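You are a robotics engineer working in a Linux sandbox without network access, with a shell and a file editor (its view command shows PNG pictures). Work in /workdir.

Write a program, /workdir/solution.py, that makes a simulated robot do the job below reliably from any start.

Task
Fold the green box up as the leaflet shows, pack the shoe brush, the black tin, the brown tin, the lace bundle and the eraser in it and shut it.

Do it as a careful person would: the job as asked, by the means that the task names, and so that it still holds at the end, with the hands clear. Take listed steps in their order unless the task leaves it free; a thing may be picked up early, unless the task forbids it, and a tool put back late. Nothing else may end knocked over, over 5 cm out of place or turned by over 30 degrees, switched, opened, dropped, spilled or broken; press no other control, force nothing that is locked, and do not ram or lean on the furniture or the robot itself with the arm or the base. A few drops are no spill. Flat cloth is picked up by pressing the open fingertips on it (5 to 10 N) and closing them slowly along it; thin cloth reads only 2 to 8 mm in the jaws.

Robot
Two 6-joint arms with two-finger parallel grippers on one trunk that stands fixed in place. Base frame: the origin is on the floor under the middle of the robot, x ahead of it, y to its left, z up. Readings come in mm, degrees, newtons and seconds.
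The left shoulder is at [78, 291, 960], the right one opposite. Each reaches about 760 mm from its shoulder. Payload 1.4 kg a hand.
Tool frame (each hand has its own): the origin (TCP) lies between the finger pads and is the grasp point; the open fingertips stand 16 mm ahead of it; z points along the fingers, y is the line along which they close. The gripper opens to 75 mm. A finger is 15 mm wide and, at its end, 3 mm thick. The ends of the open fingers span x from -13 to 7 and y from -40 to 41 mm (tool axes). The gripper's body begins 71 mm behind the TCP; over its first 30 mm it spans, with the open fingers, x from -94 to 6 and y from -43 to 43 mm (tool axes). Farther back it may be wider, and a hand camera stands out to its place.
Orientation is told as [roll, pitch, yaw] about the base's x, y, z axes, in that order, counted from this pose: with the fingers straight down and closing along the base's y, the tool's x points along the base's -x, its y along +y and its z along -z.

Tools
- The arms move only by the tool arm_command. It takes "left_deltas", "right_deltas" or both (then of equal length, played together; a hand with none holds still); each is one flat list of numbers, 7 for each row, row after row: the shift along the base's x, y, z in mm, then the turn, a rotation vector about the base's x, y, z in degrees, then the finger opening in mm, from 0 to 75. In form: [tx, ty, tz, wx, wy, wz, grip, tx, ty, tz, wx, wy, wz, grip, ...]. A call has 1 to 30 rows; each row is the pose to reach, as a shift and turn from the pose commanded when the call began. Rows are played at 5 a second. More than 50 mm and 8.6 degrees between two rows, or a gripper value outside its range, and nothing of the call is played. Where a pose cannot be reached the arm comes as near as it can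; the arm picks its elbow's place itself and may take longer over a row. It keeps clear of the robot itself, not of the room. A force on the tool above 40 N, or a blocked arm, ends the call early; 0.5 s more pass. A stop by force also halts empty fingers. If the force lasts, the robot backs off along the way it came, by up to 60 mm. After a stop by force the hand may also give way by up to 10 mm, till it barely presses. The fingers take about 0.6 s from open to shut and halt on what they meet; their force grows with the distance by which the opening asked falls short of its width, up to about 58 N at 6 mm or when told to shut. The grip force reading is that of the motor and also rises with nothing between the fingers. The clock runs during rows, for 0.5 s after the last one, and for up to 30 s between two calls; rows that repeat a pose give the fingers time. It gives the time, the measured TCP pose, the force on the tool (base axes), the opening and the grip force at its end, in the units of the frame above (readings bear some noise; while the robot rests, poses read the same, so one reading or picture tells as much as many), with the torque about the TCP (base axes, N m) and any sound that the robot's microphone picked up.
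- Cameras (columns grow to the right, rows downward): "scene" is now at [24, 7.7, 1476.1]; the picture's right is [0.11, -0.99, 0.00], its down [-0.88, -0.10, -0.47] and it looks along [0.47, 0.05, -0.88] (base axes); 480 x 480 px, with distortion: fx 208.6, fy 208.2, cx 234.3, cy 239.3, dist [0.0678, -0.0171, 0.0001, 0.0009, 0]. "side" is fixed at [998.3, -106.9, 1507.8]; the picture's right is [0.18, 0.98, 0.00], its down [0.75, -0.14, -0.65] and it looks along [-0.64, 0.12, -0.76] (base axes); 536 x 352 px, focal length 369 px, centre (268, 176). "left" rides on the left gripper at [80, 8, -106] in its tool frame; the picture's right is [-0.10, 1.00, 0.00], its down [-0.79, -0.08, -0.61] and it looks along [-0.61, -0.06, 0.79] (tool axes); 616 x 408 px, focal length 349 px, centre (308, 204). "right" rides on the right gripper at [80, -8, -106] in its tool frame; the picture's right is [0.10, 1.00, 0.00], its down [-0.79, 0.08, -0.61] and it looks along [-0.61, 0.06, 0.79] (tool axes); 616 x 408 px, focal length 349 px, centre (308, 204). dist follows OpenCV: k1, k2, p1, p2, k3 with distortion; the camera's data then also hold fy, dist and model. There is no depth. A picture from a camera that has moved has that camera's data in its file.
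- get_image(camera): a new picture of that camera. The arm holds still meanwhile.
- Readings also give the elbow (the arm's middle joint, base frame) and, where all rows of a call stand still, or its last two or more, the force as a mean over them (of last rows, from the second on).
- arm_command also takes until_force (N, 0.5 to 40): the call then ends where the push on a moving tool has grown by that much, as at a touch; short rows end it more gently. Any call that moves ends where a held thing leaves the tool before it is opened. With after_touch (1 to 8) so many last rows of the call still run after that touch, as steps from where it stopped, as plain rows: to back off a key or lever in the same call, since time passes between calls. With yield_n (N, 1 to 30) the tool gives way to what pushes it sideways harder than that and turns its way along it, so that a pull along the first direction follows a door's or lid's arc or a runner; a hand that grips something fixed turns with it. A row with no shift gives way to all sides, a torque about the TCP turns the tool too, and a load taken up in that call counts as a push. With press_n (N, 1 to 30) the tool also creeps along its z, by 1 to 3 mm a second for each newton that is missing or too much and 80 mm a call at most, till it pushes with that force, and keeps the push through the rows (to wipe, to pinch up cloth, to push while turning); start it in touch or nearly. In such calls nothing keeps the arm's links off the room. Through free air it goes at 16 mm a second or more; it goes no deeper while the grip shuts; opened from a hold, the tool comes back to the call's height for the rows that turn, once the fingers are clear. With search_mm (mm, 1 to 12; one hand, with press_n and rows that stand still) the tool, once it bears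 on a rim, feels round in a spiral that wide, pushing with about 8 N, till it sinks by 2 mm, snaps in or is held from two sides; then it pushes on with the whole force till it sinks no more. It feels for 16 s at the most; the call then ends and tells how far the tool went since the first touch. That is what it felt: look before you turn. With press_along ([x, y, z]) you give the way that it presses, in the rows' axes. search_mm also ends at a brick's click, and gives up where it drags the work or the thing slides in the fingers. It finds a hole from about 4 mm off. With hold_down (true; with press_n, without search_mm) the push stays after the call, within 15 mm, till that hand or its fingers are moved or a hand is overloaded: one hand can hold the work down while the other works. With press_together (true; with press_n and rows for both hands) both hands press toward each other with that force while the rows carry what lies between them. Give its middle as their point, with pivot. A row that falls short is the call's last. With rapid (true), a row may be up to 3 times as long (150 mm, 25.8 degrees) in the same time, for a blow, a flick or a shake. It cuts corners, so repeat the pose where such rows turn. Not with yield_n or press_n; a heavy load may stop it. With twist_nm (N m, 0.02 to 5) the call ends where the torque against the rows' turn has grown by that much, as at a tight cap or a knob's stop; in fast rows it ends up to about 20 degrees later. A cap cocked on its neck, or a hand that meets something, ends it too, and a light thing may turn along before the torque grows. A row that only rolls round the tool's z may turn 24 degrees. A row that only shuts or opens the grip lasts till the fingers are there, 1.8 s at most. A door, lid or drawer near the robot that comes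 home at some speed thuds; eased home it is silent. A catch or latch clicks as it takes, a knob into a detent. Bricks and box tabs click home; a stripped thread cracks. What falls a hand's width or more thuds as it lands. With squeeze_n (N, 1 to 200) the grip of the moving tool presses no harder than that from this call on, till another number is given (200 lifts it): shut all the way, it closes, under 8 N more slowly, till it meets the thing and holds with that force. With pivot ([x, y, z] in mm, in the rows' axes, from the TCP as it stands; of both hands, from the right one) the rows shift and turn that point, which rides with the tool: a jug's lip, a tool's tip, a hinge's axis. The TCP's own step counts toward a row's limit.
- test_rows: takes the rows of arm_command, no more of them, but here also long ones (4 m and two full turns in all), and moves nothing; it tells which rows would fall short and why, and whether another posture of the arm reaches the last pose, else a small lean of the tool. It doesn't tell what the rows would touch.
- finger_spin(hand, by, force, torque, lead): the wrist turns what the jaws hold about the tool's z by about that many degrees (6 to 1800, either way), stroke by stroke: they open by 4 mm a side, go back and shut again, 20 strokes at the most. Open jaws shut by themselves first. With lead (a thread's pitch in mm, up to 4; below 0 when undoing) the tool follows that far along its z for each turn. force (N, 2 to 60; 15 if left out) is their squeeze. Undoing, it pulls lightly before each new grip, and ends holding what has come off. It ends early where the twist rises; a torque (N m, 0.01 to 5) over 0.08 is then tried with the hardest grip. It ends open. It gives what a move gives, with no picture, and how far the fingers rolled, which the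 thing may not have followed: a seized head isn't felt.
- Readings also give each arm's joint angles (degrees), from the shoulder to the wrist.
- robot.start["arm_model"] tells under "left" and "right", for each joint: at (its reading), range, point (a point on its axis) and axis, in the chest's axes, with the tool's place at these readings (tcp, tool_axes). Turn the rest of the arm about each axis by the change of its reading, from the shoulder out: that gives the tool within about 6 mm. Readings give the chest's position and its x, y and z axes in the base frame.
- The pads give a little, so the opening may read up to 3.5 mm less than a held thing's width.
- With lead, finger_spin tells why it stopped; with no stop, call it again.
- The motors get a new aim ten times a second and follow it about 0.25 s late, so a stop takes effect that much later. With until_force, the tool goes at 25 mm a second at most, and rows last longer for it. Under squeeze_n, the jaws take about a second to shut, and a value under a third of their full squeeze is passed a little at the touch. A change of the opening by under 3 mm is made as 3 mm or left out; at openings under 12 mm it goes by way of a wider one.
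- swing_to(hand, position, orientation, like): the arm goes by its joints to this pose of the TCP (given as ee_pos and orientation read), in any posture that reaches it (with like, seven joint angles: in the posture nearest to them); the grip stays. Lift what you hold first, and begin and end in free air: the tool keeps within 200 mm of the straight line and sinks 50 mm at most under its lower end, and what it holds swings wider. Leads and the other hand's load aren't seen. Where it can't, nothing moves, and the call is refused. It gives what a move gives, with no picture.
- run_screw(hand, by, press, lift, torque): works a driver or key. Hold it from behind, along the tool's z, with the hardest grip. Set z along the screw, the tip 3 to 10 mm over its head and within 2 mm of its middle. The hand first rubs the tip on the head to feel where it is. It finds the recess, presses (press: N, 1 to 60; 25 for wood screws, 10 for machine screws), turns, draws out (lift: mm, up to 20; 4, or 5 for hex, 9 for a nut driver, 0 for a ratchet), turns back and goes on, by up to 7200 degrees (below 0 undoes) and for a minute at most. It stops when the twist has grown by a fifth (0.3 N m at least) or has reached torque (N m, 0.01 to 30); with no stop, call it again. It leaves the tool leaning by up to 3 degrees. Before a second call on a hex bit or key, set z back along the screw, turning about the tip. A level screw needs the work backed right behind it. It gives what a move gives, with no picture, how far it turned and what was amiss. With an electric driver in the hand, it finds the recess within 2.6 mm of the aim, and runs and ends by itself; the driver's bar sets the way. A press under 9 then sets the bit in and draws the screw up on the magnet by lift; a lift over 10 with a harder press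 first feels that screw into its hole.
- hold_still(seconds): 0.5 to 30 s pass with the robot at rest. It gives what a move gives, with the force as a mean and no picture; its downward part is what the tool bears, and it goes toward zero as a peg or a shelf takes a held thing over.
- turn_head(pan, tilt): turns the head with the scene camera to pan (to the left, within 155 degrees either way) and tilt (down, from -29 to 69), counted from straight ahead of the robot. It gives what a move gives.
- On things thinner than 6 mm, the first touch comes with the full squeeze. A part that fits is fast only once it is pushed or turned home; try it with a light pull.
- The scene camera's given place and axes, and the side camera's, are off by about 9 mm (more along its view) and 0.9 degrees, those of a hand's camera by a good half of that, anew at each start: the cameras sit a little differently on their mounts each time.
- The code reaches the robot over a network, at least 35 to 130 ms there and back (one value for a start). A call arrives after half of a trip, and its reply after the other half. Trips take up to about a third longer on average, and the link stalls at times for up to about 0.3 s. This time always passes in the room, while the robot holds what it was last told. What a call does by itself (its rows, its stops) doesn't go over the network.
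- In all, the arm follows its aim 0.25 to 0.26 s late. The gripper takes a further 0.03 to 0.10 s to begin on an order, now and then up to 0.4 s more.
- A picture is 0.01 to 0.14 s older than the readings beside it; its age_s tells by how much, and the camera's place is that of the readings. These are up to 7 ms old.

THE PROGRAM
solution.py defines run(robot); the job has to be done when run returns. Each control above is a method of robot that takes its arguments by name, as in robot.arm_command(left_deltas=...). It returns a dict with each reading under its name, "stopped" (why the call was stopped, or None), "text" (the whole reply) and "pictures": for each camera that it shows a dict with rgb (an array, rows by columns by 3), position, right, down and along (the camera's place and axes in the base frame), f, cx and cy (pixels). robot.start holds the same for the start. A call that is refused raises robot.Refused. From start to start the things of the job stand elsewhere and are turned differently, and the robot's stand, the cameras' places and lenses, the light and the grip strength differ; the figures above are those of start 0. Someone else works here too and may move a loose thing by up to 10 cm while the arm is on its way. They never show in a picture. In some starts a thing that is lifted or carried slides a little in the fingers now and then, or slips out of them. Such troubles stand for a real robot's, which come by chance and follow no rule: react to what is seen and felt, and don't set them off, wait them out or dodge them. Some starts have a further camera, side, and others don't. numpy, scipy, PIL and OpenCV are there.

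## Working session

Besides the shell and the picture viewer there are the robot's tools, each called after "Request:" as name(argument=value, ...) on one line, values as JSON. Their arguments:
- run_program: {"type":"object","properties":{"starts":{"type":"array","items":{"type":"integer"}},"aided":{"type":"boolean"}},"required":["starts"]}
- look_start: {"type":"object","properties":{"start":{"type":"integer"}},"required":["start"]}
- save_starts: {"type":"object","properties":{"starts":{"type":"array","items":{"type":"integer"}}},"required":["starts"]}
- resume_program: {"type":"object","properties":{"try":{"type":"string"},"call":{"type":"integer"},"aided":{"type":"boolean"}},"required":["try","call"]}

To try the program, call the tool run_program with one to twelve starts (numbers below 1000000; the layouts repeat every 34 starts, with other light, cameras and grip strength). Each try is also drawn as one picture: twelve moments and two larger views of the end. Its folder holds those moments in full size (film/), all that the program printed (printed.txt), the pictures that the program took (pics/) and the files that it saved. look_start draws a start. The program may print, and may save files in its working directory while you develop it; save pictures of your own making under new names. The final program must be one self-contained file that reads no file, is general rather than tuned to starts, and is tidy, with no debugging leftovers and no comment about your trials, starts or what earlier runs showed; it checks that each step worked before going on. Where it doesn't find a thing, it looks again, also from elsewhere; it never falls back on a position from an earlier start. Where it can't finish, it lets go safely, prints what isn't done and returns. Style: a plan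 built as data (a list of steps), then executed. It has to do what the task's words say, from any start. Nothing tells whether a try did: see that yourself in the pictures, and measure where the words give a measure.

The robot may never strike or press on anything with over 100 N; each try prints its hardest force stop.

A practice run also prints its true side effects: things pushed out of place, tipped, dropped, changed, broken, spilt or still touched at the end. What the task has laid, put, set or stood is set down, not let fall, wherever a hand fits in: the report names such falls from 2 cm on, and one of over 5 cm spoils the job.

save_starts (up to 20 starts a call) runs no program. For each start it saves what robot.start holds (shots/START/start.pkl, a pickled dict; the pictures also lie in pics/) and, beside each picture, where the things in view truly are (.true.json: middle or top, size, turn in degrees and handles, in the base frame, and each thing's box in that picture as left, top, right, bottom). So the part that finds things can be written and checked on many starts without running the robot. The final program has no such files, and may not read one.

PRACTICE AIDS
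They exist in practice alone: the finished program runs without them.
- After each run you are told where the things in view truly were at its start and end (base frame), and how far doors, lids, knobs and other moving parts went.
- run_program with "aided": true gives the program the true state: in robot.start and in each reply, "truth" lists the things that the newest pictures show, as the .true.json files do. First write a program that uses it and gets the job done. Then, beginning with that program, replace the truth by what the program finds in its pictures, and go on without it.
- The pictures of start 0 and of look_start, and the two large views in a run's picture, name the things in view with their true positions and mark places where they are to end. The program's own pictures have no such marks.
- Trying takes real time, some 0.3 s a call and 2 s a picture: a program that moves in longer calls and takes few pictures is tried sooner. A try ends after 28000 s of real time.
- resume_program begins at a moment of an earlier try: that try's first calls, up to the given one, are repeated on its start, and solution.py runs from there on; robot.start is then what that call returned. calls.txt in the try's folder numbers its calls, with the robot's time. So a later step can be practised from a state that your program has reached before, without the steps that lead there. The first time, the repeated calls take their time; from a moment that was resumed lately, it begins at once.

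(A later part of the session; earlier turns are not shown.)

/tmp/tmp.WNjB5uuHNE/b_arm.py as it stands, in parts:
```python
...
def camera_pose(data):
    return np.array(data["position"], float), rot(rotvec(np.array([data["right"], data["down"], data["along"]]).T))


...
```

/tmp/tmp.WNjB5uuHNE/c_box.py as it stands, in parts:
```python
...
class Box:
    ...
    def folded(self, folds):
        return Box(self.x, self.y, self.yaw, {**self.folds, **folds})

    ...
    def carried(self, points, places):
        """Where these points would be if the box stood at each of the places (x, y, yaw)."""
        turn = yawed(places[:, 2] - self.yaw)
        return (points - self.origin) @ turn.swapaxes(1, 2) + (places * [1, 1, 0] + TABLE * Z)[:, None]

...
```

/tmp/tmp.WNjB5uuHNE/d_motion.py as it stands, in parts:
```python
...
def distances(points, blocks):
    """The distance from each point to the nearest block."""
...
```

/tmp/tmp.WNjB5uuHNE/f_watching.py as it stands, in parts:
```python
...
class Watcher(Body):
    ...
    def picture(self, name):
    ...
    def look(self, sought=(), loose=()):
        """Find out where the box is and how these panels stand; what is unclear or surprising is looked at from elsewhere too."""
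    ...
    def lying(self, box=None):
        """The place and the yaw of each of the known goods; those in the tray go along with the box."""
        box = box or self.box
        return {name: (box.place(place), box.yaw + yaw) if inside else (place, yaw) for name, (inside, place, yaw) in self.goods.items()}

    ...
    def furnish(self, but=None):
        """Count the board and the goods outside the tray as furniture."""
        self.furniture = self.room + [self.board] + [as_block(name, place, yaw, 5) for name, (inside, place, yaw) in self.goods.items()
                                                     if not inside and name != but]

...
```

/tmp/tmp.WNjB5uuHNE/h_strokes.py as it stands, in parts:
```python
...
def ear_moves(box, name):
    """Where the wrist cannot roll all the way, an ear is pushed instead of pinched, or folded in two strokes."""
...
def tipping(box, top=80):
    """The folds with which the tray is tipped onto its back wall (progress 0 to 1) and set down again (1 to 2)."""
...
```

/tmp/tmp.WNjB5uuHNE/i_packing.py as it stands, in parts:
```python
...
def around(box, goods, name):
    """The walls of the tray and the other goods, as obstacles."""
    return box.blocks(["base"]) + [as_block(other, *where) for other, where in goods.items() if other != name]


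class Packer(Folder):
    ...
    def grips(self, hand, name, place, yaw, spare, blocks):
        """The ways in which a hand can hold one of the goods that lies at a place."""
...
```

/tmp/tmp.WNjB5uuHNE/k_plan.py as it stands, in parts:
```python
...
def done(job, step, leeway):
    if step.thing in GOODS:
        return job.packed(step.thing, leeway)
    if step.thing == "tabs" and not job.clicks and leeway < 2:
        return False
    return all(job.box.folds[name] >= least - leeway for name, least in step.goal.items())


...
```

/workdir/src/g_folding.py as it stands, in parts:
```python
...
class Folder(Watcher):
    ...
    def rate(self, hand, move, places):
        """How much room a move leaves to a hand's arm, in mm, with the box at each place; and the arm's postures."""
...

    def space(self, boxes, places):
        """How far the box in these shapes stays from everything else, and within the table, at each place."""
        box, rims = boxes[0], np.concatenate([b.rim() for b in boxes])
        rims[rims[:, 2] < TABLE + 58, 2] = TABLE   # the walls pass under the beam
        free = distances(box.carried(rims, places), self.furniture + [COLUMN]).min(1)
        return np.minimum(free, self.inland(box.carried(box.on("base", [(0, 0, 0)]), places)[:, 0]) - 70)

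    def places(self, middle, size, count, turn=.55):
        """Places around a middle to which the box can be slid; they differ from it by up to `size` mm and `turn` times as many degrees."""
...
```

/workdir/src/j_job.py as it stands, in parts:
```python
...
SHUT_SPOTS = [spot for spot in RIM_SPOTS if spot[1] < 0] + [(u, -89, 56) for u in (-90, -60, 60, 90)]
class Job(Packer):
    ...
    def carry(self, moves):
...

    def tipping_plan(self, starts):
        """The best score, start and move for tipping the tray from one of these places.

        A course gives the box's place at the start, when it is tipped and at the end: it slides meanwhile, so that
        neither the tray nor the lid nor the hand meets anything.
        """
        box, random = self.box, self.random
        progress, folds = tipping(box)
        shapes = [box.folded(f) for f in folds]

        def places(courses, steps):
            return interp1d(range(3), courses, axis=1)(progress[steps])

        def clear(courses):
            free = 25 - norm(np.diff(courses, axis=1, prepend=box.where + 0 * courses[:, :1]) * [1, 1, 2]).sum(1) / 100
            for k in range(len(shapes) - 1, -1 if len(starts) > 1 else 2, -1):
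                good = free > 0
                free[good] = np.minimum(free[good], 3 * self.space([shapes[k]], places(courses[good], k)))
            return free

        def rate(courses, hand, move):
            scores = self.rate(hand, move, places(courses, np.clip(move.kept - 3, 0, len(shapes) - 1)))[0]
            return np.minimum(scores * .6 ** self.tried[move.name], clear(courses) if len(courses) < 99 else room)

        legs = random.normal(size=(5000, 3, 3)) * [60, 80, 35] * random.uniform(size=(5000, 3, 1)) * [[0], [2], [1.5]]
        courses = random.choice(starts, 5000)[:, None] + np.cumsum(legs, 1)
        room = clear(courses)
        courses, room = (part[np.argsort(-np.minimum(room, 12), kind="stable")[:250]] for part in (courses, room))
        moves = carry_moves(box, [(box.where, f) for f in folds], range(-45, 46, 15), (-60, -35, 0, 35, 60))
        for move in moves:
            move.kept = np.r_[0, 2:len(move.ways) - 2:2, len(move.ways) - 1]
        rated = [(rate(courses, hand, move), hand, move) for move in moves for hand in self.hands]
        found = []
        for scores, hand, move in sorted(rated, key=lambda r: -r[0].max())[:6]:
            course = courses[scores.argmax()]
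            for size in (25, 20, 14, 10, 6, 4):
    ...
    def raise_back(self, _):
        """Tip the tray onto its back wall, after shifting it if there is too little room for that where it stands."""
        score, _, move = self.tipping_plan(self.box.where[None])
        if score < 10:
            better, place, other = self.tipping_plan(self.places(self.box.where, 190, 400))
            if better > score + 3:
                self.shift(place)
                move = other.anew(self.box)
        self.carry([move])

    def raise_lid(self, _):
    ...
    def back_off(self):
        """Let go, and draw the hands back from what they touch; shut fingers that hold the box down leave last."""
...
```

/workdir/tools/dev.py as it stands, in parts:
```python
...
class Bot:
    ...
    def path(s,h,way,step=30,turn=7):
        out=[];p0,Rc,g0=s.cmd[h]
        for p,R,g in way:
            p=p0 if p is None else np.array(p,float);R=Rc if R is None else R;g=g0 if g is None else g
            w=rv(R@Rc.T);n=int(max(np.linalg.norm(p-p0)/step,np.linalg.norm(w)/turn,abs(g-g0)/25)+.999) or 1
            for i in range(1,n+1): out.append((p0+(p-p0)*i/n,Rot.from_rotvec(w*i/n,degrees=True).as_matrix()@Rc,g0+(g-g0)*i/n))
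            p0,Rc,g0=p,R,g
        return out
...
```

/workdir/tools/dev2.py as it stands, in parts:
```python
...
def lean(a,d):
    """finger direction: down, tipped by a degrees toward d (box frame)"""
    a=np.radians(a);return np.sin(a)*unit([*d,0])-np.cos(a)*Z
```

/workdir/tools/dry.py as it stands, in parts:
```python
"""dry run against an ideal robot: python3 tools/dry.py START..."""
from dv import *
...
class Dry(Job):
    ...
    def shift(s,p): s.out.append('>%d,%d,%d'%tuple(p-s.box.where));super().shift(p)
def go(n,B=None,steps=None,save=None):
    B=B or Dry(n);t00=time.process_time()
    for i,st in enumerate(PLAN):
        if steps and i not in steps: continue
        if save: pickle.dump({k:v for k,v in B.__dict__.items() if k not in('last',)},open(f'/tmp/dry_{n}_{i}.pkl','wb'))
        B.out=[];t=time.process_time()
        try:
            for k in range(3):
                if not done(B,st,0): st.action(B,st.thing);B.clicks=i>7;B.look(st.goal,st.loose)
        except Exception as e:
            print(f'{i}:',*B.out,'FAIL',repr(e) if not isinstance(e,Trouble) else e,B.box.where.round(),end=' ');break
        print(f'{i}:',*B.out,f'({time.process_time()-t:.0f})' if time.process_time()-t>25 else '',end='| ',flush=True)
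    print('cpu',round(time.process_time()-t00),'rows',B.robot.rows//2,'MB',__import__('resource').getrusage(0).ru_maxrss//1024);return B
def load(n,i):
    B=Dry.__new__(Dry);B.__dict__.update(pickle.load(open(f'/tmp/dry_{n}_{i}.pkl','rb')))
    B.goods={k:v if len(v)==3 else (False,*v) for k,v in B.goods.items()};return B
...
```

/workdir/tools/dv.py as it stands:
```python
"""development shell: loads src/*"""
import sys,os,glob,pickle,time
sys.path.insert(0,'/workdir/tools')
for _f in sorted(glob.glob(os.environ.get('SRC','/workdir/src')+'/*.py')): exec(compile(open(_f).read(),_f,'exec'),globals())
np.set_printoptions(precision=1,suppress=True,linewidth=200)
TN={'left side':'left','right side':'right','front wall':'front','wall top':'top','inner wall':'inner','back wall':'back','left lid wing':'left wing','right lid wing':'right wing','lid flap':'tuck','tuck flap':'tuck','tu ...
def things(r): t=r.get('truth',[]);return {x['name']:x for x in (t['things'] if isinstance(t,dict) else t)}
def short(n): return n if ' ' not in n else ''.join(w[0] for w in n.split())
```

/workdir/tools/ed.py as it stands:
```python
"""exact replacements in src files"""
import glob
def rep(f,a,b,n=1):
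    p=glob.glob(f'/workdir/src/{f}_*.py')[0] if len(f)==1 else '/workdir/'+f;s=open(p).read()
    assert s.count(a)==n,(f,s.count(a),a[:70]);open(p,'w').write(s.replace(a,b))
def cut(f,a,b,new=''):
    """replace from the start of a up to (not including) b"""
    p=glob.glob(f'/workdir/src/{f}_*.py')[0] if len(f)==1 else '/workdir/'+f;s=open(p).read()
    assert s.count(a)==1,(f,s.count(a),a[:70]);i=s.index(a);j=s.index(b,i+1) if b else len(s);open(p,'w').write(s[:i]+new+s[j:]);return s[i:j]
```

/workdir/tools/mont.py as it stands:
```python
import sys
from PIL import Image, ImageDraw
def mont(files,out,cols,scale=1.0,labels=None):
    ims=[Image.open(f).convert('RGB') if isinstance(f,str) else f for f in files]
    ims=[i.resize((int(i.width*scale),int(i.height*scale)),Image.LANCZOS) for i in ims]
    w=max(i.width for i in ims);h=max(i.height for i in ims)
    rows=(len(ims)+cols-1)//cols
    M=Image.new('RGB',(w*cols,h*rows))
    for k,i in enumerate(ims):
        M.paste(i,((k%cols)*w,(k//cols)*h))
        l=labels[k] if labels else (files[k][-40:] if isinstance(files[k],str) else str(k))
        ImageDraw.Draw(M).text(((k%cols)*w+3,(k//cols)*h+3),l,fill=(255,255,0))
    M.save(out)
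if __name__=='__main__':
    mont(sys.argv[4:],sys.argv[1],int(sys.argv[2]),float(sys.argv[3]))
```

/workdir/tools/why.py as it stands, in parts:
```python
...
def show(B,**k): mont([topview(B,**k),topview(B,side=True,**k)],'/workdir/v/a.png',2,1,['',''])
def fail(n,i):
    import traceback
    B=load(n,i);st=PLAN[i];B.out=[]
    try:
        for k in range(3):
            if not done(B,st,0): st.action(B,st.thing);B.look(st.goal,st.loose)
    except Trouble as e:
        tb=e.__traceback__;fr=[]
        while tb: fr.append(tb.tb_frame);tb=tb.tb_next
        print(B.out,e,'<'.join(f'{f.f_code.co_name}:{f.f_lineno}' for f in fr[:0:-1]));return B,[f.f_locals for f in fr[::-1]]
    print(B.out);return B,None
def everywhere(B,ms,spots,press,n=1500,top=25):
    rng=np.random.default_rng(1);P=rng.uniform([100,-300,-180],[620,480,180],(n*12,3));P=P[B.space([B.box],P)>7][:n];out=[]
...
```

View /workdir/v/a.png

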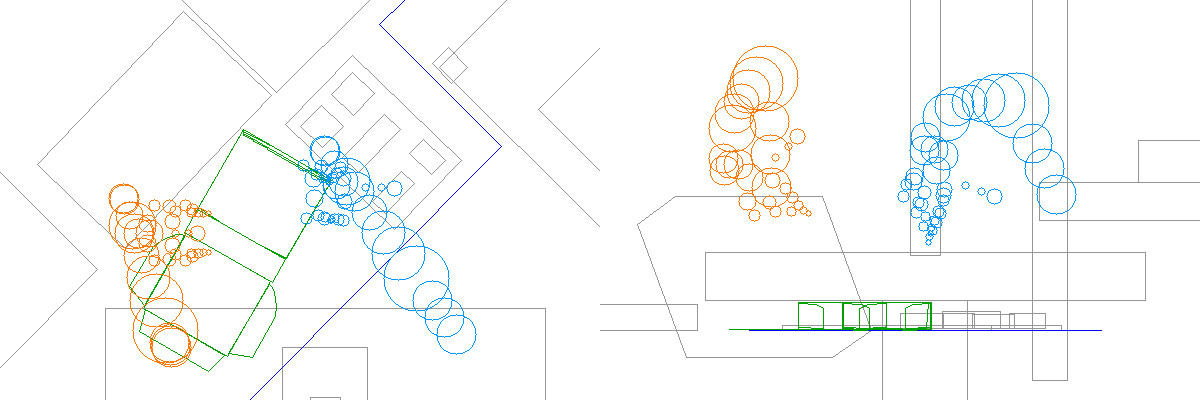

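```bash
cd /workdir; cat > tools/t.py <<'E'
from why import *
B=load(5,10)
rng=np.random.default_rng(1);P=rng.uniform([100,-300,-180],[620,480,180],(60000,3));P=P[B.space([B.box],P)>7];print(len(P))
print(np.histogram(P[:,2],np.arange(-180,181,30))[0])
R=B.places(B.box.where,190,400);print(R.min(0),R.max(0))
for lo in range(-30,120,30):
    Q=P[(P[:,2]>lo)&(P[:,2]<lo+30)&(P[:,1]<330)&(P[:,0]<450)]
    if len(Q)>1: b=B.tipping_plan(Q);print(lo,len(Q),Q.min(0),Q.max(0),round(b[0],1),b[1],b[2].name[:60],b[2].boxes[len(b[2].boxes)//2].where,b[2].boxes[-1].where)
E
./py tools/t.py; cat /tmp/dry/10.txt
```

```text
1101
[ 47 109   7   0   3   0  79 466 295  76  14   5]
[200.1  -1.8   3.7] [395.7 287.1  91.5]
0 79 [101.7   1.8   7.6] [309.4 254.7  29.8] 0.0 [224.9  84.1  25.1] ['carrying', 'left', -60, -45, 1] [157.1 169.8  39. ] [175.8 195.4  23. ]
30 441 [100.8  31.1  30.2] [376.7 329.6  59.9] 0.0 [278.1 169.6  59.3] ['carrying', 'left', -60, -45, 1] [310.5 203.4  40. ] [321.5 128.5  -0.5]
60 245 [100.7 107.   60.1] [392.3 328.8  90. ] 0.0 [104.1 232.7  90. ] ['carrying', 'left', -60, -45, 1] [185.  290.9  62.7] [179.2 383.1  34.9]
90 47 [101.1 238.5  90.1] [219.9 328.7 106.1] 0.0 [177.2 309.1 100.8] ['carrying', 'left', -60, -45, 1] [117.  234.8  94.6] [160.9 292.2 105.6]
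10) 0: >-60,-58,-18 r30 | 1: >4,8,4 l17 | 2: >48,22,22 l30 l19 | 3: r15 | 4: >-60,3,-21 l30 r30 | 5: >32,-8,10 l30 r30 | 6: l16 | 7: r23 | 8: >-1,33,22 l30 r20 | 9: -0 FAIL the hands find no room to work [280. 126.  54.] cpu 83 rows 1766 MB 209
```

```bash
cd /workdir; cat > tools/t.py <<'E'
from why import *
B=load(5,10)
ch=B.choose
def c(*a):
    r=ch(*a);m=a[0][0];print('choose',round(r[0],1),a[1],m.name[:50],[round(B.rate(h,m,np.array([a[1]],float))[0][0],1) for h in B.hands],round(m.fit,1),m.boxes[len(m.boxes)//2].where);return r
B.choose=c
b=B.tipping_plan(B.places(B.box.where,190,400))
print('-----');B,fr=fail(10,9);print({short(k):round(v) for k,v in B.box.folds.items()})
ms=ear_moves(B.box,'left back ear');sp=[(u, v, CARD) for u in (-65, -20, 20, 65) for v in (0,-50)] + SHUT_SPOTS
everywhere(B,ms,sp,8);show(B)
E
./py tools/t.py; sed -n 80,92p src/g_folding.py; diff /tmp/src_before/j_job.py src/j_job.py | grep -n "tipping\|clear" | head
```

```text
choose 0 [270.5 115.6  31.4] ['carrying', 'left', -60, -45, 1] [np.float64(-15.0), np.float64(-297.0)] 0.0 [270.3 112.2  30.9]
choose 0 [333.1 116.6  48.2] ['carrying', 'left', -60, -45, 1] [np.float64(-52.0), np.float64(-15.5)] 0.0 [265.4 202.4  62.2]
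choose 0 [276.7 109.1  40.6] ['carrying', 'left', -60, -30, 1] [np.float64(-29.8), np.float64(-297.0)] 15.4 [329.   93.5  39.3]
choose 0 [384.9 107.   63.3] ['carrying', 'left', -60, -30, 1] [np.float64(-297.0), np.float64(-32.1)] 15.4 [374.3  95.9  53.4]
choose 0 [366.6  65.3  41.9] ['carrying', 'left', -60, -30, -1] [np.float64(-177.5), np.float64(0.0)] 30.9 [379.   50.   61.8]
choose 0 [229.3 144.   46.8] ['carrying', 'left', -60, -15, 1] [np.float64(-0.5), np.float64(-297.0)] 9.8 [223.4 134.9  47.5]
-----
['>108,-112,-10', 'r18', 'l15']
{'base': 0, 'front': 90, 'top': 90, 'inner': 88, 'back': 0, 'lid': 0, 'tuck': 0, 'left': 91, 'lfe': 87, 'lbe': 87, 'lw': 0, 'right': 91, 'rfe': 87, 'rbe': 87, 'rw': 0}
409 places
29 30 r [311.0, -13.0, 148.0] [pinching, left back ear, (-143.0, 132.0), 0.0, -1, 146, {left: 87}]
29 30 r [334.0, 27.0, 150.0] [pinching, left back ear, (-143.0, 132.0), 0.0, -1, 146, {left: 87}]
29 30 r [324.0, -22.0, 145.0] [pinching, left back ear, (-143.0, 132.0), 0.0, -1, 146, {left: 87}]
28 30 r [345.0, 47.0, 153.0] [pinching, left back ear, (-143.0, 132.0), -14.999999999999998, -1, 146, {left: 
28 30 r [295.0, 13.0, 169.0] [pinching, left back ear, (-143.0, 132.0), -14.999999999999998, 1, 146, {left: 8
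28 30 r [286.0, 7.0, 173.0] [pinching, left back ear, (-143.0, 132.0), -14.999999999999998, 1, 146, {left: 8
28 30 r [305.0, 14.0, 166.0] [pinching, left back ear, (-143.0, 132.0), -14.999999999999998, 1, 146, {left: 8

    def keys(self):
        return *(np.array(part)[self.kept] for part in zip(*self.ways)), [self.boxes[i] for i in self.kept]

    def fit(self):
        """How much room the box leaves to the hand."""
        room = []
        for p, R, grip, _, box in zip(*self.keys):
            raised = [block for block in box.blocks(self.touches) if block[0][2] > TABLE + 5] + [BEAM]
            room += [gaps(hand_balls(p, R, grip), box.blocks() + [TABLETOP])[FINGERS:].min() + 8,
                     5 * distances(p + fingers(grip)[::3] @ R.T, raised[:-1] or [COLUMN]).min()]
```

```bash
cd /workdir; cat > tools/t.py <<'E'
from why import *
B=load(5,10);box=B.box
progress,folds=tipping(box);shapes=[box.folded(f) for f in folds]
rng=np.random.default_rng(1);P=rng.uniform([100,-300,-180],[620,480,180],(60000,3))
for k,s in enumerate(shapes):
    f=B.space([s],P);Q=P[(f>3)&(P[:,2]>-30)&(P[:,2]<120)&(P[:,1]<400)];print(k,round(progress[k],2),{a:round(b) for a,b in folds[k].items()},len(Q),*([Q.min(0),Q.max(0)] if len(Q) else []))
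S=B.places(box.where,190,400)
legs = rng.normal(size=(5000, 3, 3)) * [60, 80, 35] * rng.uniform(size=(5000, 3, 1)) * [[0], [2], [1.5]]
C = rng.choice(S, 5000)[:, None] + np.cumsum(legs, 1)
free=np.array([B.space([s],interp1d(range(3),C,axis=1)(progress[k])) for k,s in enumerate(shapes)])
print((free>0).sum(1),(free.min(0)>0).sum(),np.sort(free.min(0))[-10:])
for i in np.argsort(-free.min(0))[:5]: print(C[i].ravel())
E
./py tools/t.py
```

```text
0 0.0 {'base': 0, 'back': 0} 1020 [100.1  -1.6   5.5] [407.1 396.  119.5]
1 0.07 {'base': 10, 'back': 10} 161 [236.2   8.   21.7] [407.1 241.4  89.9]
2 0.16 {'base': 20, 'back': 20} 228 [249.9 -27.4   6.3] [445.  271.4  94.9]
3 0.28 {'base': 30, 'back': 30} 348 [201.1 -66.1   2.8] [460.  398.8 117.4]
4 0.41 {'base': 40, 'back': 40} 570 [ 223.8 -155.6   -3.7] [500.7 399.6 119.3]
5 0.54 {'base': 50, 'back': 50} 615 [ 242.1 -133.2   -3.7] [515.2 397.5 119.9]
6 0.69 {'base': 60, 'back': 60} 867 [ 263.8 -136.6  -14.1] [530.6 397.8 119.9]
7 0.84 {'base': 70, 'back': 70} 947 [ 242.1 -158.4  -18.7] [530.6 397.8 119.9]
8 1.0 {'base': 80, 'back': 80} 968 [ 243.8 -158.4  -23.5] [550.4 394.9 119.9]
9 1.0 {'base': 68, 'back': 68} 952 [ 242.1 -158.4  -18.7] [530.6 397.8 119.9]
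10 1.0 {'base': 57, 'back': 57} 865 [ 242.1 -136.6  -14.1] [530.6 397.8 119.9]
11 1.0 {'base': 45, 'back': 45} 598 [ 242.1 -155.6   -3.7] [503.3 399.6 119.3]
12 1.0 {'base': 34, 'back': 34} 528 [ 201.1 -159.    -3.7] [495.2 398.8 118. ]
13 1.2 {'base': 27, 'back': 34} 343 [201.1 -64.1   2.8] [460.  398.8 117.4]
14 1.4 {'base': 20, 'back': 34} 0
15 1.6 {'base': 14, 'back': 34} 0
16 1.8 {'base': 7, 'back': 34} 0
17 2.0 {'base': 0, 'back': 34} 159 [100.1 -21.2 -29.9] [295.2 396.   84.3]
[5000 1770 1355  981  702  500  389  388  286  383  366  434  503  491    4    1    0  117] 0 [0. 0. 0. 0. 0. 0. 0. 0. 0. 0.]
[202.6 267.6  46.2 153.7 378.7  59.1 157.3 253.5  41.8]
[222.3 206.4  37.2 211.2 195.7  12.  198.8 107.8  31.4]
[287.4  42.2  28.3 328.2 -43.7  36.2 251.1  -6.3  15.7]
[239.9 236.1  75.8 232.9 343.5 109.7 229.  348.4 110.9]
[246.6  58.   25.1 210.8  43.9  35.7 216.3  33.6  37.7]
```

```bash
cd /workdir; cat > tools/t.py <<'E'
from why import *
B=load(5,10);box=B.box
progress,folds=tipping(box);shapes=[box.folded(f) for f in folds]
rng=np.random.default_rng(1);P=rng.uniform([150,-200,-40],[520,400,120],(40000,3))
F=B.furniture;print([(np.round(f[0]),np.round(f[2])) for f in F[2:3]+F[8:9]])
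print([(n,np.round(t['centre']),t.get('size'),t['yaw']) for n,t in B.T.items() if 'leaf' in n or 'board' in n or 'stand' in n])
for nm,ff in (('all',F),('nobeam',F[1:]),('noleaf',F[:2]+F[3:]),('noboard',F[:8])):
  B.furniture=ff;print(nm,[int((B.space([shapes[k]],P)>3).sum()) for k in (13,14,15,16,17)])
B.furniture=F
Q=P[B.space([shapes[17]],P)>3];print(Q[:12].round())
show(B,boxes=[Box(*q,shapes[17].folds) for q in Q[[0,1]]])
E
./py tools/t.py
```

```text
[(array([520., 341., 846.]), array([212.,  60., 150.])), (array([495., -97., 744.]), array([ 96., 151.,   4.]))]
[('goods board', array([490., -97., 744.]), [190.0, 300.0, 9.0], -44.0)]
all [937, 5, 0, 1, 175]
nobeam [3138, 2611, 2630, 3293, 3552]
noleaf [6817, 2948, 3100, 3807, 5422]
noboard [3663, 661, 1196, 1862, 2928]
[[230.  98. -24.]
 [233.  81. -40.]
 [271.  31. -34.]
 [243.  70. -38.]
 [266.  37. -20.]
 [153. 308.  -9.]
 [266.  46. -17.]
 [166. 277.  -0.]
 [157. 282.   3.]
 [274.  -6. -38.]
 [241.  39. -31.]
 [263.  54. -32.]]
```

View /workdir/v/a.png

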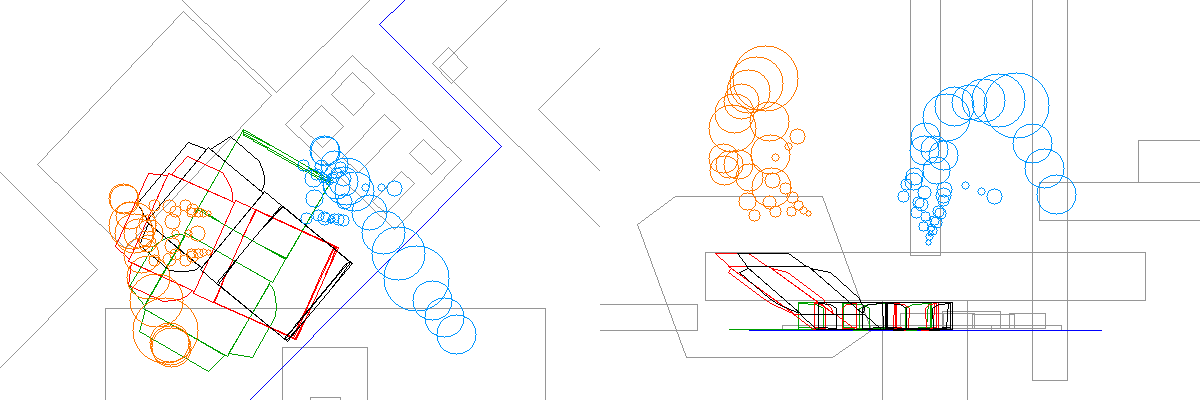

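```bash
cd /workdir; cat > /tmp/e.py <<'E'
import sys;sys.path.insert(0,'/workdir/tools')
from ed import *
rep('g','''    def space(self, boxes, places):
        """How far the box in these shapes stays from everything else, and within the table, at each place."""''','''    def space(self, boxes, places, brush=0):
        """How far the box in these shapes stays within the table and from all else, at each place; it may brush tall things."""''')
rep('g','''        free = distances(box.carried(rims, places), self.furniture + [COLUMN]).min(1)
''','''        blocks = [(middle, axes, half - brush * (half.min() > 30)) for middle, axes, half in self.furniture]
        free = distances(box.carried(rims, places), blocks + [COLUMN]).min(1)
''')
rep('j','def tipping_plan(self, starts):','def tipping_plan(self, starts, brush=0):')
rep('j','''        neither the tray nor the lid nor the hand meets anything.
''','''        neither the tray nor the lid nor the hand meets anything. The lid may brush things by so many mm as it springs up.
''')
rep('j','3 * self.space([shapes[k]], places(courses[good], k)))','3 * self.space([shapes[k]], places(courses[good], k), brush * (1 < progress[k] < 2)))')
rep('j','''        if score < 10:
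            better, place, other = self.tipping_plan(self.places(self.box.where, 190, 400))
            if better > score + 3:
                self.shift(place)
                move = other.anew(self.box)
        self.carry([move])
''','''        place = None
        for brush, need in ((0, 10), (15, 3), (30, 3)):
            if score < need:
                plan = self.tipping_plan(self.places(self.box.where, 190, 400), brush)
                if plan[0] > score + 3:
                    score, place, move = plan
        if place is not None:
            self.shift(place)
        self.carry([move.anew(self.box)])
''')
rep('tools/dry.py','''                if not done(B,st,0): st.action(B,st.thing);B.clicks=i>7;B.look(st.goal,st.loose)
''','''                if not done(B,st,0):
                    try: st.action(B,st.thing)
                    except Trouble as e:
                        if k==2: raise
                        B.out.append(f'!{str(e)[-22:]}');B.back_off()
                    B.clicks=i>7;B.look(st.goal,st.loose)
''')
E
./py /tmp/e.py; cat > tools/t.py <<'E'
from why import *
B=load(5,10)
for br in (15,15,30,30):
    t=time.time();b=B.tipping_plan(B.places(B.box.where,190,400),br);print(br,round(b[0],1),b[1],b[2].boxes[len(b[2].boxes)//2].where,b[2].boxes[-1].where,round(time.time()-t))
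E
./py tools/t.py & cat > tools/t2.py <<'E'
from why import *
go(10,load(10,9),range(9,21),True)
E
./py tools/t2.py; wait
```

```text
9: >108,-112,-10 r18 l15 | 15 0.0 [270.5 115.6  31.4] [270.3 112.2  30.9] [269.1 107.7  28.9] 7
15 0.0 [272.5 191.8  64.5] [257.1 139.8   3.2] [234.9  82.8 -22.8] 7
30 0.0 [246.3 206.4  63.5] [189.9 -14.9 125.8] [187.5  54.9 111.3] 7
30 0.0 [202.4 215.1  63.8] [137.1 266.1  63.3] [242.5 207.9 112.5] 7
10: -0 !s find no room to work >-78,55,2 r24 l27 (52)| 11: l16 | 12: >-38,145,-105 r23 l13 l24 r20 >7,20,-25 l26 r18 | 13: >15,12,-25 l30 r20 >6,-4,-3 l30 r18 | 14: >26,-46,21 l30 r26 | 15: r19/14 | 16: ! to pack the black tin ! to pack the black tin FAIL the hands find no room to pack the black tin [ 286.  118. -153.] cpu 125 rows 3473 MB 205
```

```bash
cd /workdir; sed -n 1,25p src/a_geometry.py; grep -n "def distances" -A14 src/*.py; cat > /tmp/e.py <<'E'
import sys;sys.path.insert(0,'/workdir/tools')
from ed import *
rep('j','''        room = clear(courses)
''','''        for leg, shape in enumerate((shapes[(progress <= 1).sum() - 1], shapes[-1]), 1):   # every other course is led over free places
            free = box.where + random.uniform(-1, 1, (12000, 3)) * [240, 300, 130]
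            free = np.r_[free[self.space([shape], free) > 3], [box.where]]
            courses[::2, leg] = free[cKDTree(free * [1, 1, 3]).query(courses[::2, leg] * [1, 1, 3])[1]]
        room = clear(courses)
''')
E
./py /tmp/e.py; grep -n cKDTree src/a_*.py
```

```text
import collections
import contextlib
import copy
import functools
import itertools
import re

import cv2
import numpy as np
from scipy.interpolate import interp1d
from scipy.ndimage import map_coordinates
from scipy.optimize import least_squares
from scipy.spatial import ConvexHull
from scipy.spatial.distance import cdist
from scipy.spatial.transform import Rotation

# Lengths are in mm, angles in degrees, forces in N and moments in N m.
X, Y, Z = np.eye(3)
TABLE = 740.0


class Trouble(Exception):
    """A step cannot be done as things stand."""


src/d_motion.py:11:def distances(points, blocks):
src/d_motion.py-12-    """The distance from each point to the nearest block."""
src/d_motion.py-13-    middles, axes, halves = (np.array(part) for part in zip(*blocks))
src/d_motion.py-14-    middles, axes, found = np.einsum("bi,bij->bj", middles, axes), np.concatenate(axes, 1), []
src/d_motion.py-15-    for some in np.array_split(points.reshape(-1, 3), points.size // 3000 + 1):
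src/d_motion.py-16-        beyond = np.maximum(abs((some @ axes).reshape(-1, *middles.shape) - middles) - halves, 0)
src/d_motion.py-17-        found.append(np.einsum("pbi,pbi->pb", beyond, beyond).min(-1))
src/d_motion.py-18-    return np.sqrt(np.concatenate(found)).reshape(points.shape[:-1])
src/d_motion.py-19-
src/d_motion.py-20-
src/d_motion.py-21-def pierces(a, b, blocks):
src/d_motion.py-22-    """Whether the lines from a to b pass through any of the blocks."""
src/d_motion.py-23-    met = False
src/d_motion.py-24-    for middle, axes, half in blocks:
src/d_motion.py-25-        shares = (half * [[-1], [1]] - ((a - middle) @ axes)[..., None, :]) / (((b - a) @ axes)[..., None, :] + 1e-9)
```

```bash
cd /workdir; sed -i 's/^from scipy.spatial import ConvexHull/from scipy.spatial import ConvexHull, cKDTree/' src/a_geometry.py; cat > tools/t.py <<'E'
from why import *
B=load(5,10)
for br in (0,15,15,30,30):
    t=time.time();b=B.tipping_plan(B.places(B.box.where,190,400),br);print(br,round(b[0],1),b[1],b[2].boxes[len(b[2].boxes)//2].where,b[2].boxes[-1].where,round(time.time()-t))
E
./py tools/t.py > /tmp/o1.txt & cat > tools/t2.py <<'E'
from why import *
B=load(10,16);print(B.box.where,{k:(v[0],v[1].round(),round(v[2])) for k,v in B.goods.items()},B.arrangement)
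B.furnish();goods=B.lying()
for n in list(GOODS)[1:]:
  for h in B.hands:
    g=B.grips(h,n,*goods[n],18,around(B.box,goods,n));g2=B.grips(h,n,*goods[n],18,around(B.box,goods,n)[-4:]);t=B.grips(h,n,B.box.place((*B.arrangement[n][:2],CARD)),B.box.yaw+B.arrangement[n][2],9,around(B.box,goods,n))
    print(n,h.name,*[(len(x.score),round(x.score.max(initial=0)),x.lean.min(initial=99),x.lean.max(initial=-99)) for x in (g,g2,t)])
show(B)
E
./py tools/t2.py | sed 's/np.float64//g'; wait; cat /tmp/o1.txt
```

```text
[ 286.2  118.3 -152.7] {'shoe brush': (True, array([-23., -36.,   3.]), 0), 'black tin': (False, array([592.,  10., 749.]), -44), 'brown tin': (False, array([657., -52., 749.]), -44), 'lace bundle': (False, array([ 461., -135.,  749.]), -44), 'eraser': (False, array([ 532., -202.,  749.]), 46)} {'shoe brush': array([-23, -36,   0]), 'black tin': array([-54,  33,   0]), 'brown tin': array([11, 33,  0]), 'lace bundle': array([66, 38, 90]), 'eraser': array([ 64, -36,  90])}
black tin left (0, 0, (99.0), (-99.0)) (0, 0, (99.0), (-99.0)) (111, 30, (-14.0), (42.0))
black tin right (0, 0, (99.0), (-99.0)) (0, 0, (99.0), (-99.0)) (88, 30, (-14.0), (35.0))
brown tin left (0, 0, (99.0), (-99.0)) (0, 0, (99.0), (-99.0)) (255, 30, (-14.0), (58.0))
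brown tin right (24, 14, (49.0), (58.0)) (24, 14, (49.0), (58.0)) (201, 30, (-14.0), (53.0))
lace bundle left (0, 0, (99.0), (-99.0)) (173, 28, (28.0), (58.0)) (42, 15, (0.0), (35.0))
lace bundle right (93, 26, (-14.0), (21.0)) (422, 30, (-14.0), (58.0)) (38, 10, (-7.0), (21.0))
eraser left (0, 0, (99.0), (-99.0)) (30, 13, (49.0), (58.0)) (13, 9, (-14.0), (7.0))
eraser right (172, 30, (-14.0), (58.0)) (186, 30, (-14.0), (58.0)) (6, 7, (28.0), (42.0))
0 0.0 [307.1 195.4  56.3] [303.4 209.1  50.6] [161.1 272.1  -1.1] 9
15 0.0 [206.3 267.9  74.2] [301.3 204.   48.5] [181.7 291.6   2.2] 9
15 0.0 [238.6 117.6  58. ] [274.3 290.6 100.1] [287.1 150.2 187.6] 8
30 12.4 [372.2 100.6  54. ] [333.2  28.2  36.3] [282.7  61.3 -10.6] 10
30 22.9 [367.1  91.5  52.4] [350.9  58.7  40.9] [281.4  52.7 -11.2] 10
```

View /workdir/v/a.png

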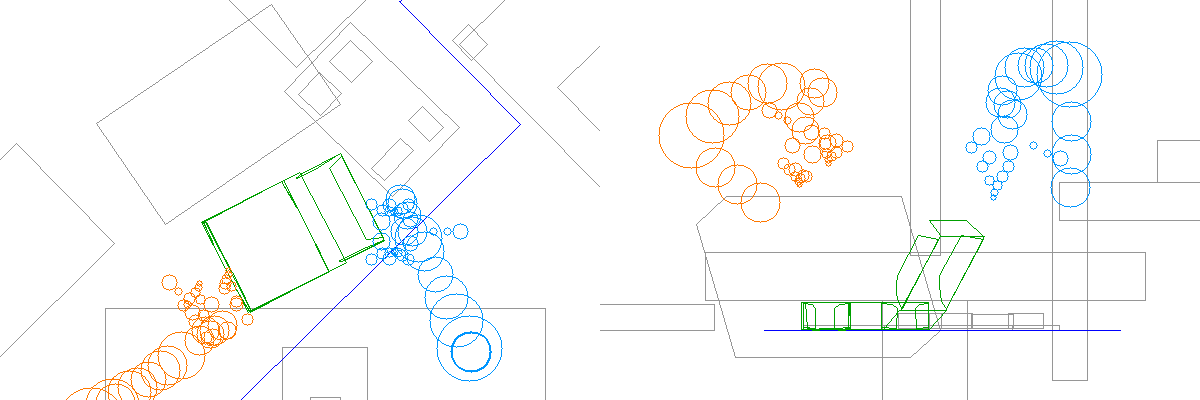

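```bash
cd /workdir; grep -n "def find_leaflet" -A32 src/e_sight.py; cat > tools/t.py <<'E'
from why import *
ims=[]
for n in (10,5):
    B=load(n,0);P=B.picture('scene');st=B.robot.start
    for cam in ('scene','side'):
        if cam not in st['pictures']: continue
        d=st['pictures'][cam];im=cv2.resize(np.array(d['rgb']),None,fx=2,fy=2);m,A,h=B.room[2]
        e,ax=camera_pose(d);c=m+(np.array([(-1,-1,-1),(1,-1,-1),(1,-1,1),(-1,-1,1)])*h)@A.T;l=(c-e)@ax
        px=cv2.projectPoints(l,np.zeros(3),np.zeros(3),np.array([[d['f'],0,d['cx']],[0,d.get('fy',d['f']),d['cy']],[0,0,1]]),np.array(d.get('dist',np.zeros(5)),float))[0][:,0]
        cv2.polylines(im,[(2*px).astype(np.int32)],True,(255,0,0));ims.append(Image.fromarray(im[100:620,200:800] if cam=='scene' else im[150:670,250:850]))
mont(ims,'/workdir/v/a.png',2,1,['']*len(ims))
E
./py tools/t.py
```

```text
352:def find_leaflet(picture, corner, axes):
353-    """The place and the axes of the middle of the leaflet's foot."""
354-    r, g, b = picture.colours
355-    near = corner + axes @ [-500, 400, 0]
356-    white, wood = (from_above(picture, 2 * layer - 1, grid(near, 360, 4))
357-                   for layer in (ramp(r - b, .25, .12) * ramp(g, -.1, .1), woodiness(picture)))
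358-    foot = band((-210, 0), (210, 0), 30)
359-    x, y, yaw = match([(wood, band((-240, -22), (240, -22), 60), 1), (white, foot, 1), (wood, foot, -1)],
360-                      near, 4, atan2(axes[1, 0], axes[0, 0]) + np.arange(-21, 22, 3.))[1]
361-    return np.array([x, y, TABLE]), yawed(yaw)
362-
363-
364-# The length, width and height of each of the goods, and the height from which on it shows its colour.
365-GOODS = {"shoe brush": (110, 34, 23, 20), "black tin": (55, 55, 20, 0), "brown tin": (55, 55, 20, 8),
366-         "lace bundle": (74, 24, 17, 2), "eraser": (50, 30, 20, 0)}
367-
368-
369-def outline(name, place, yaw):
370-    """Points around the foot of one of the goods."""
371-    length, width = GOODS[name][:2]
372-    turns = np.arange(0, 360, 30.)
373-    points = np.c_[cos(turns), sin(turns), 0 * turns]
374-    if length != width:
375-        points = np.clip(2 * points, -1, 1)
376-    return place + points * [length / 2, width / 2, 0] @ yawed(yaw).T
377-
378-
379-def as_block(name, place, yaw, margin=0):
380-    half = np.array(GOODS[name][:3]) / 2
381-    return place + half * Z, yawed(yaw), half * ([.9, .9, 1] if half[0] == half[1] else 1) + margin
382-
383-
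384-def likeness(picture, name, near):
```

View /workdir/v/a.png

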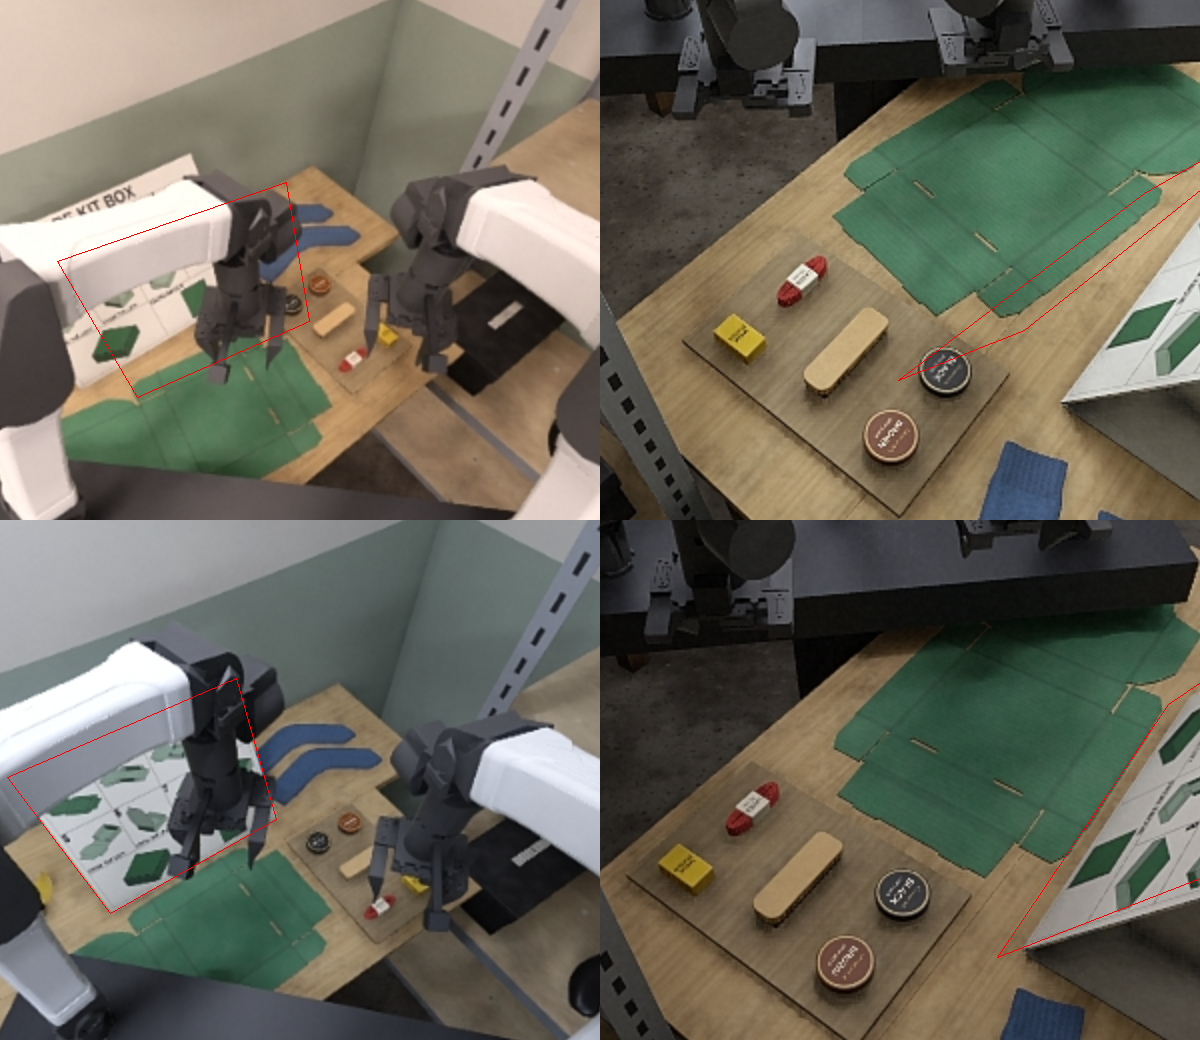

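```bash
cd /workdir; pgrep -af dry.py; ./py -c "
import sys;sys.path.insert(0,'tools')
from shell import *
print(len(PLAN))"; df -h /workdir | tail -1
```

```text
21
/dev/vda        252G  7.0G   75G   9% /
```

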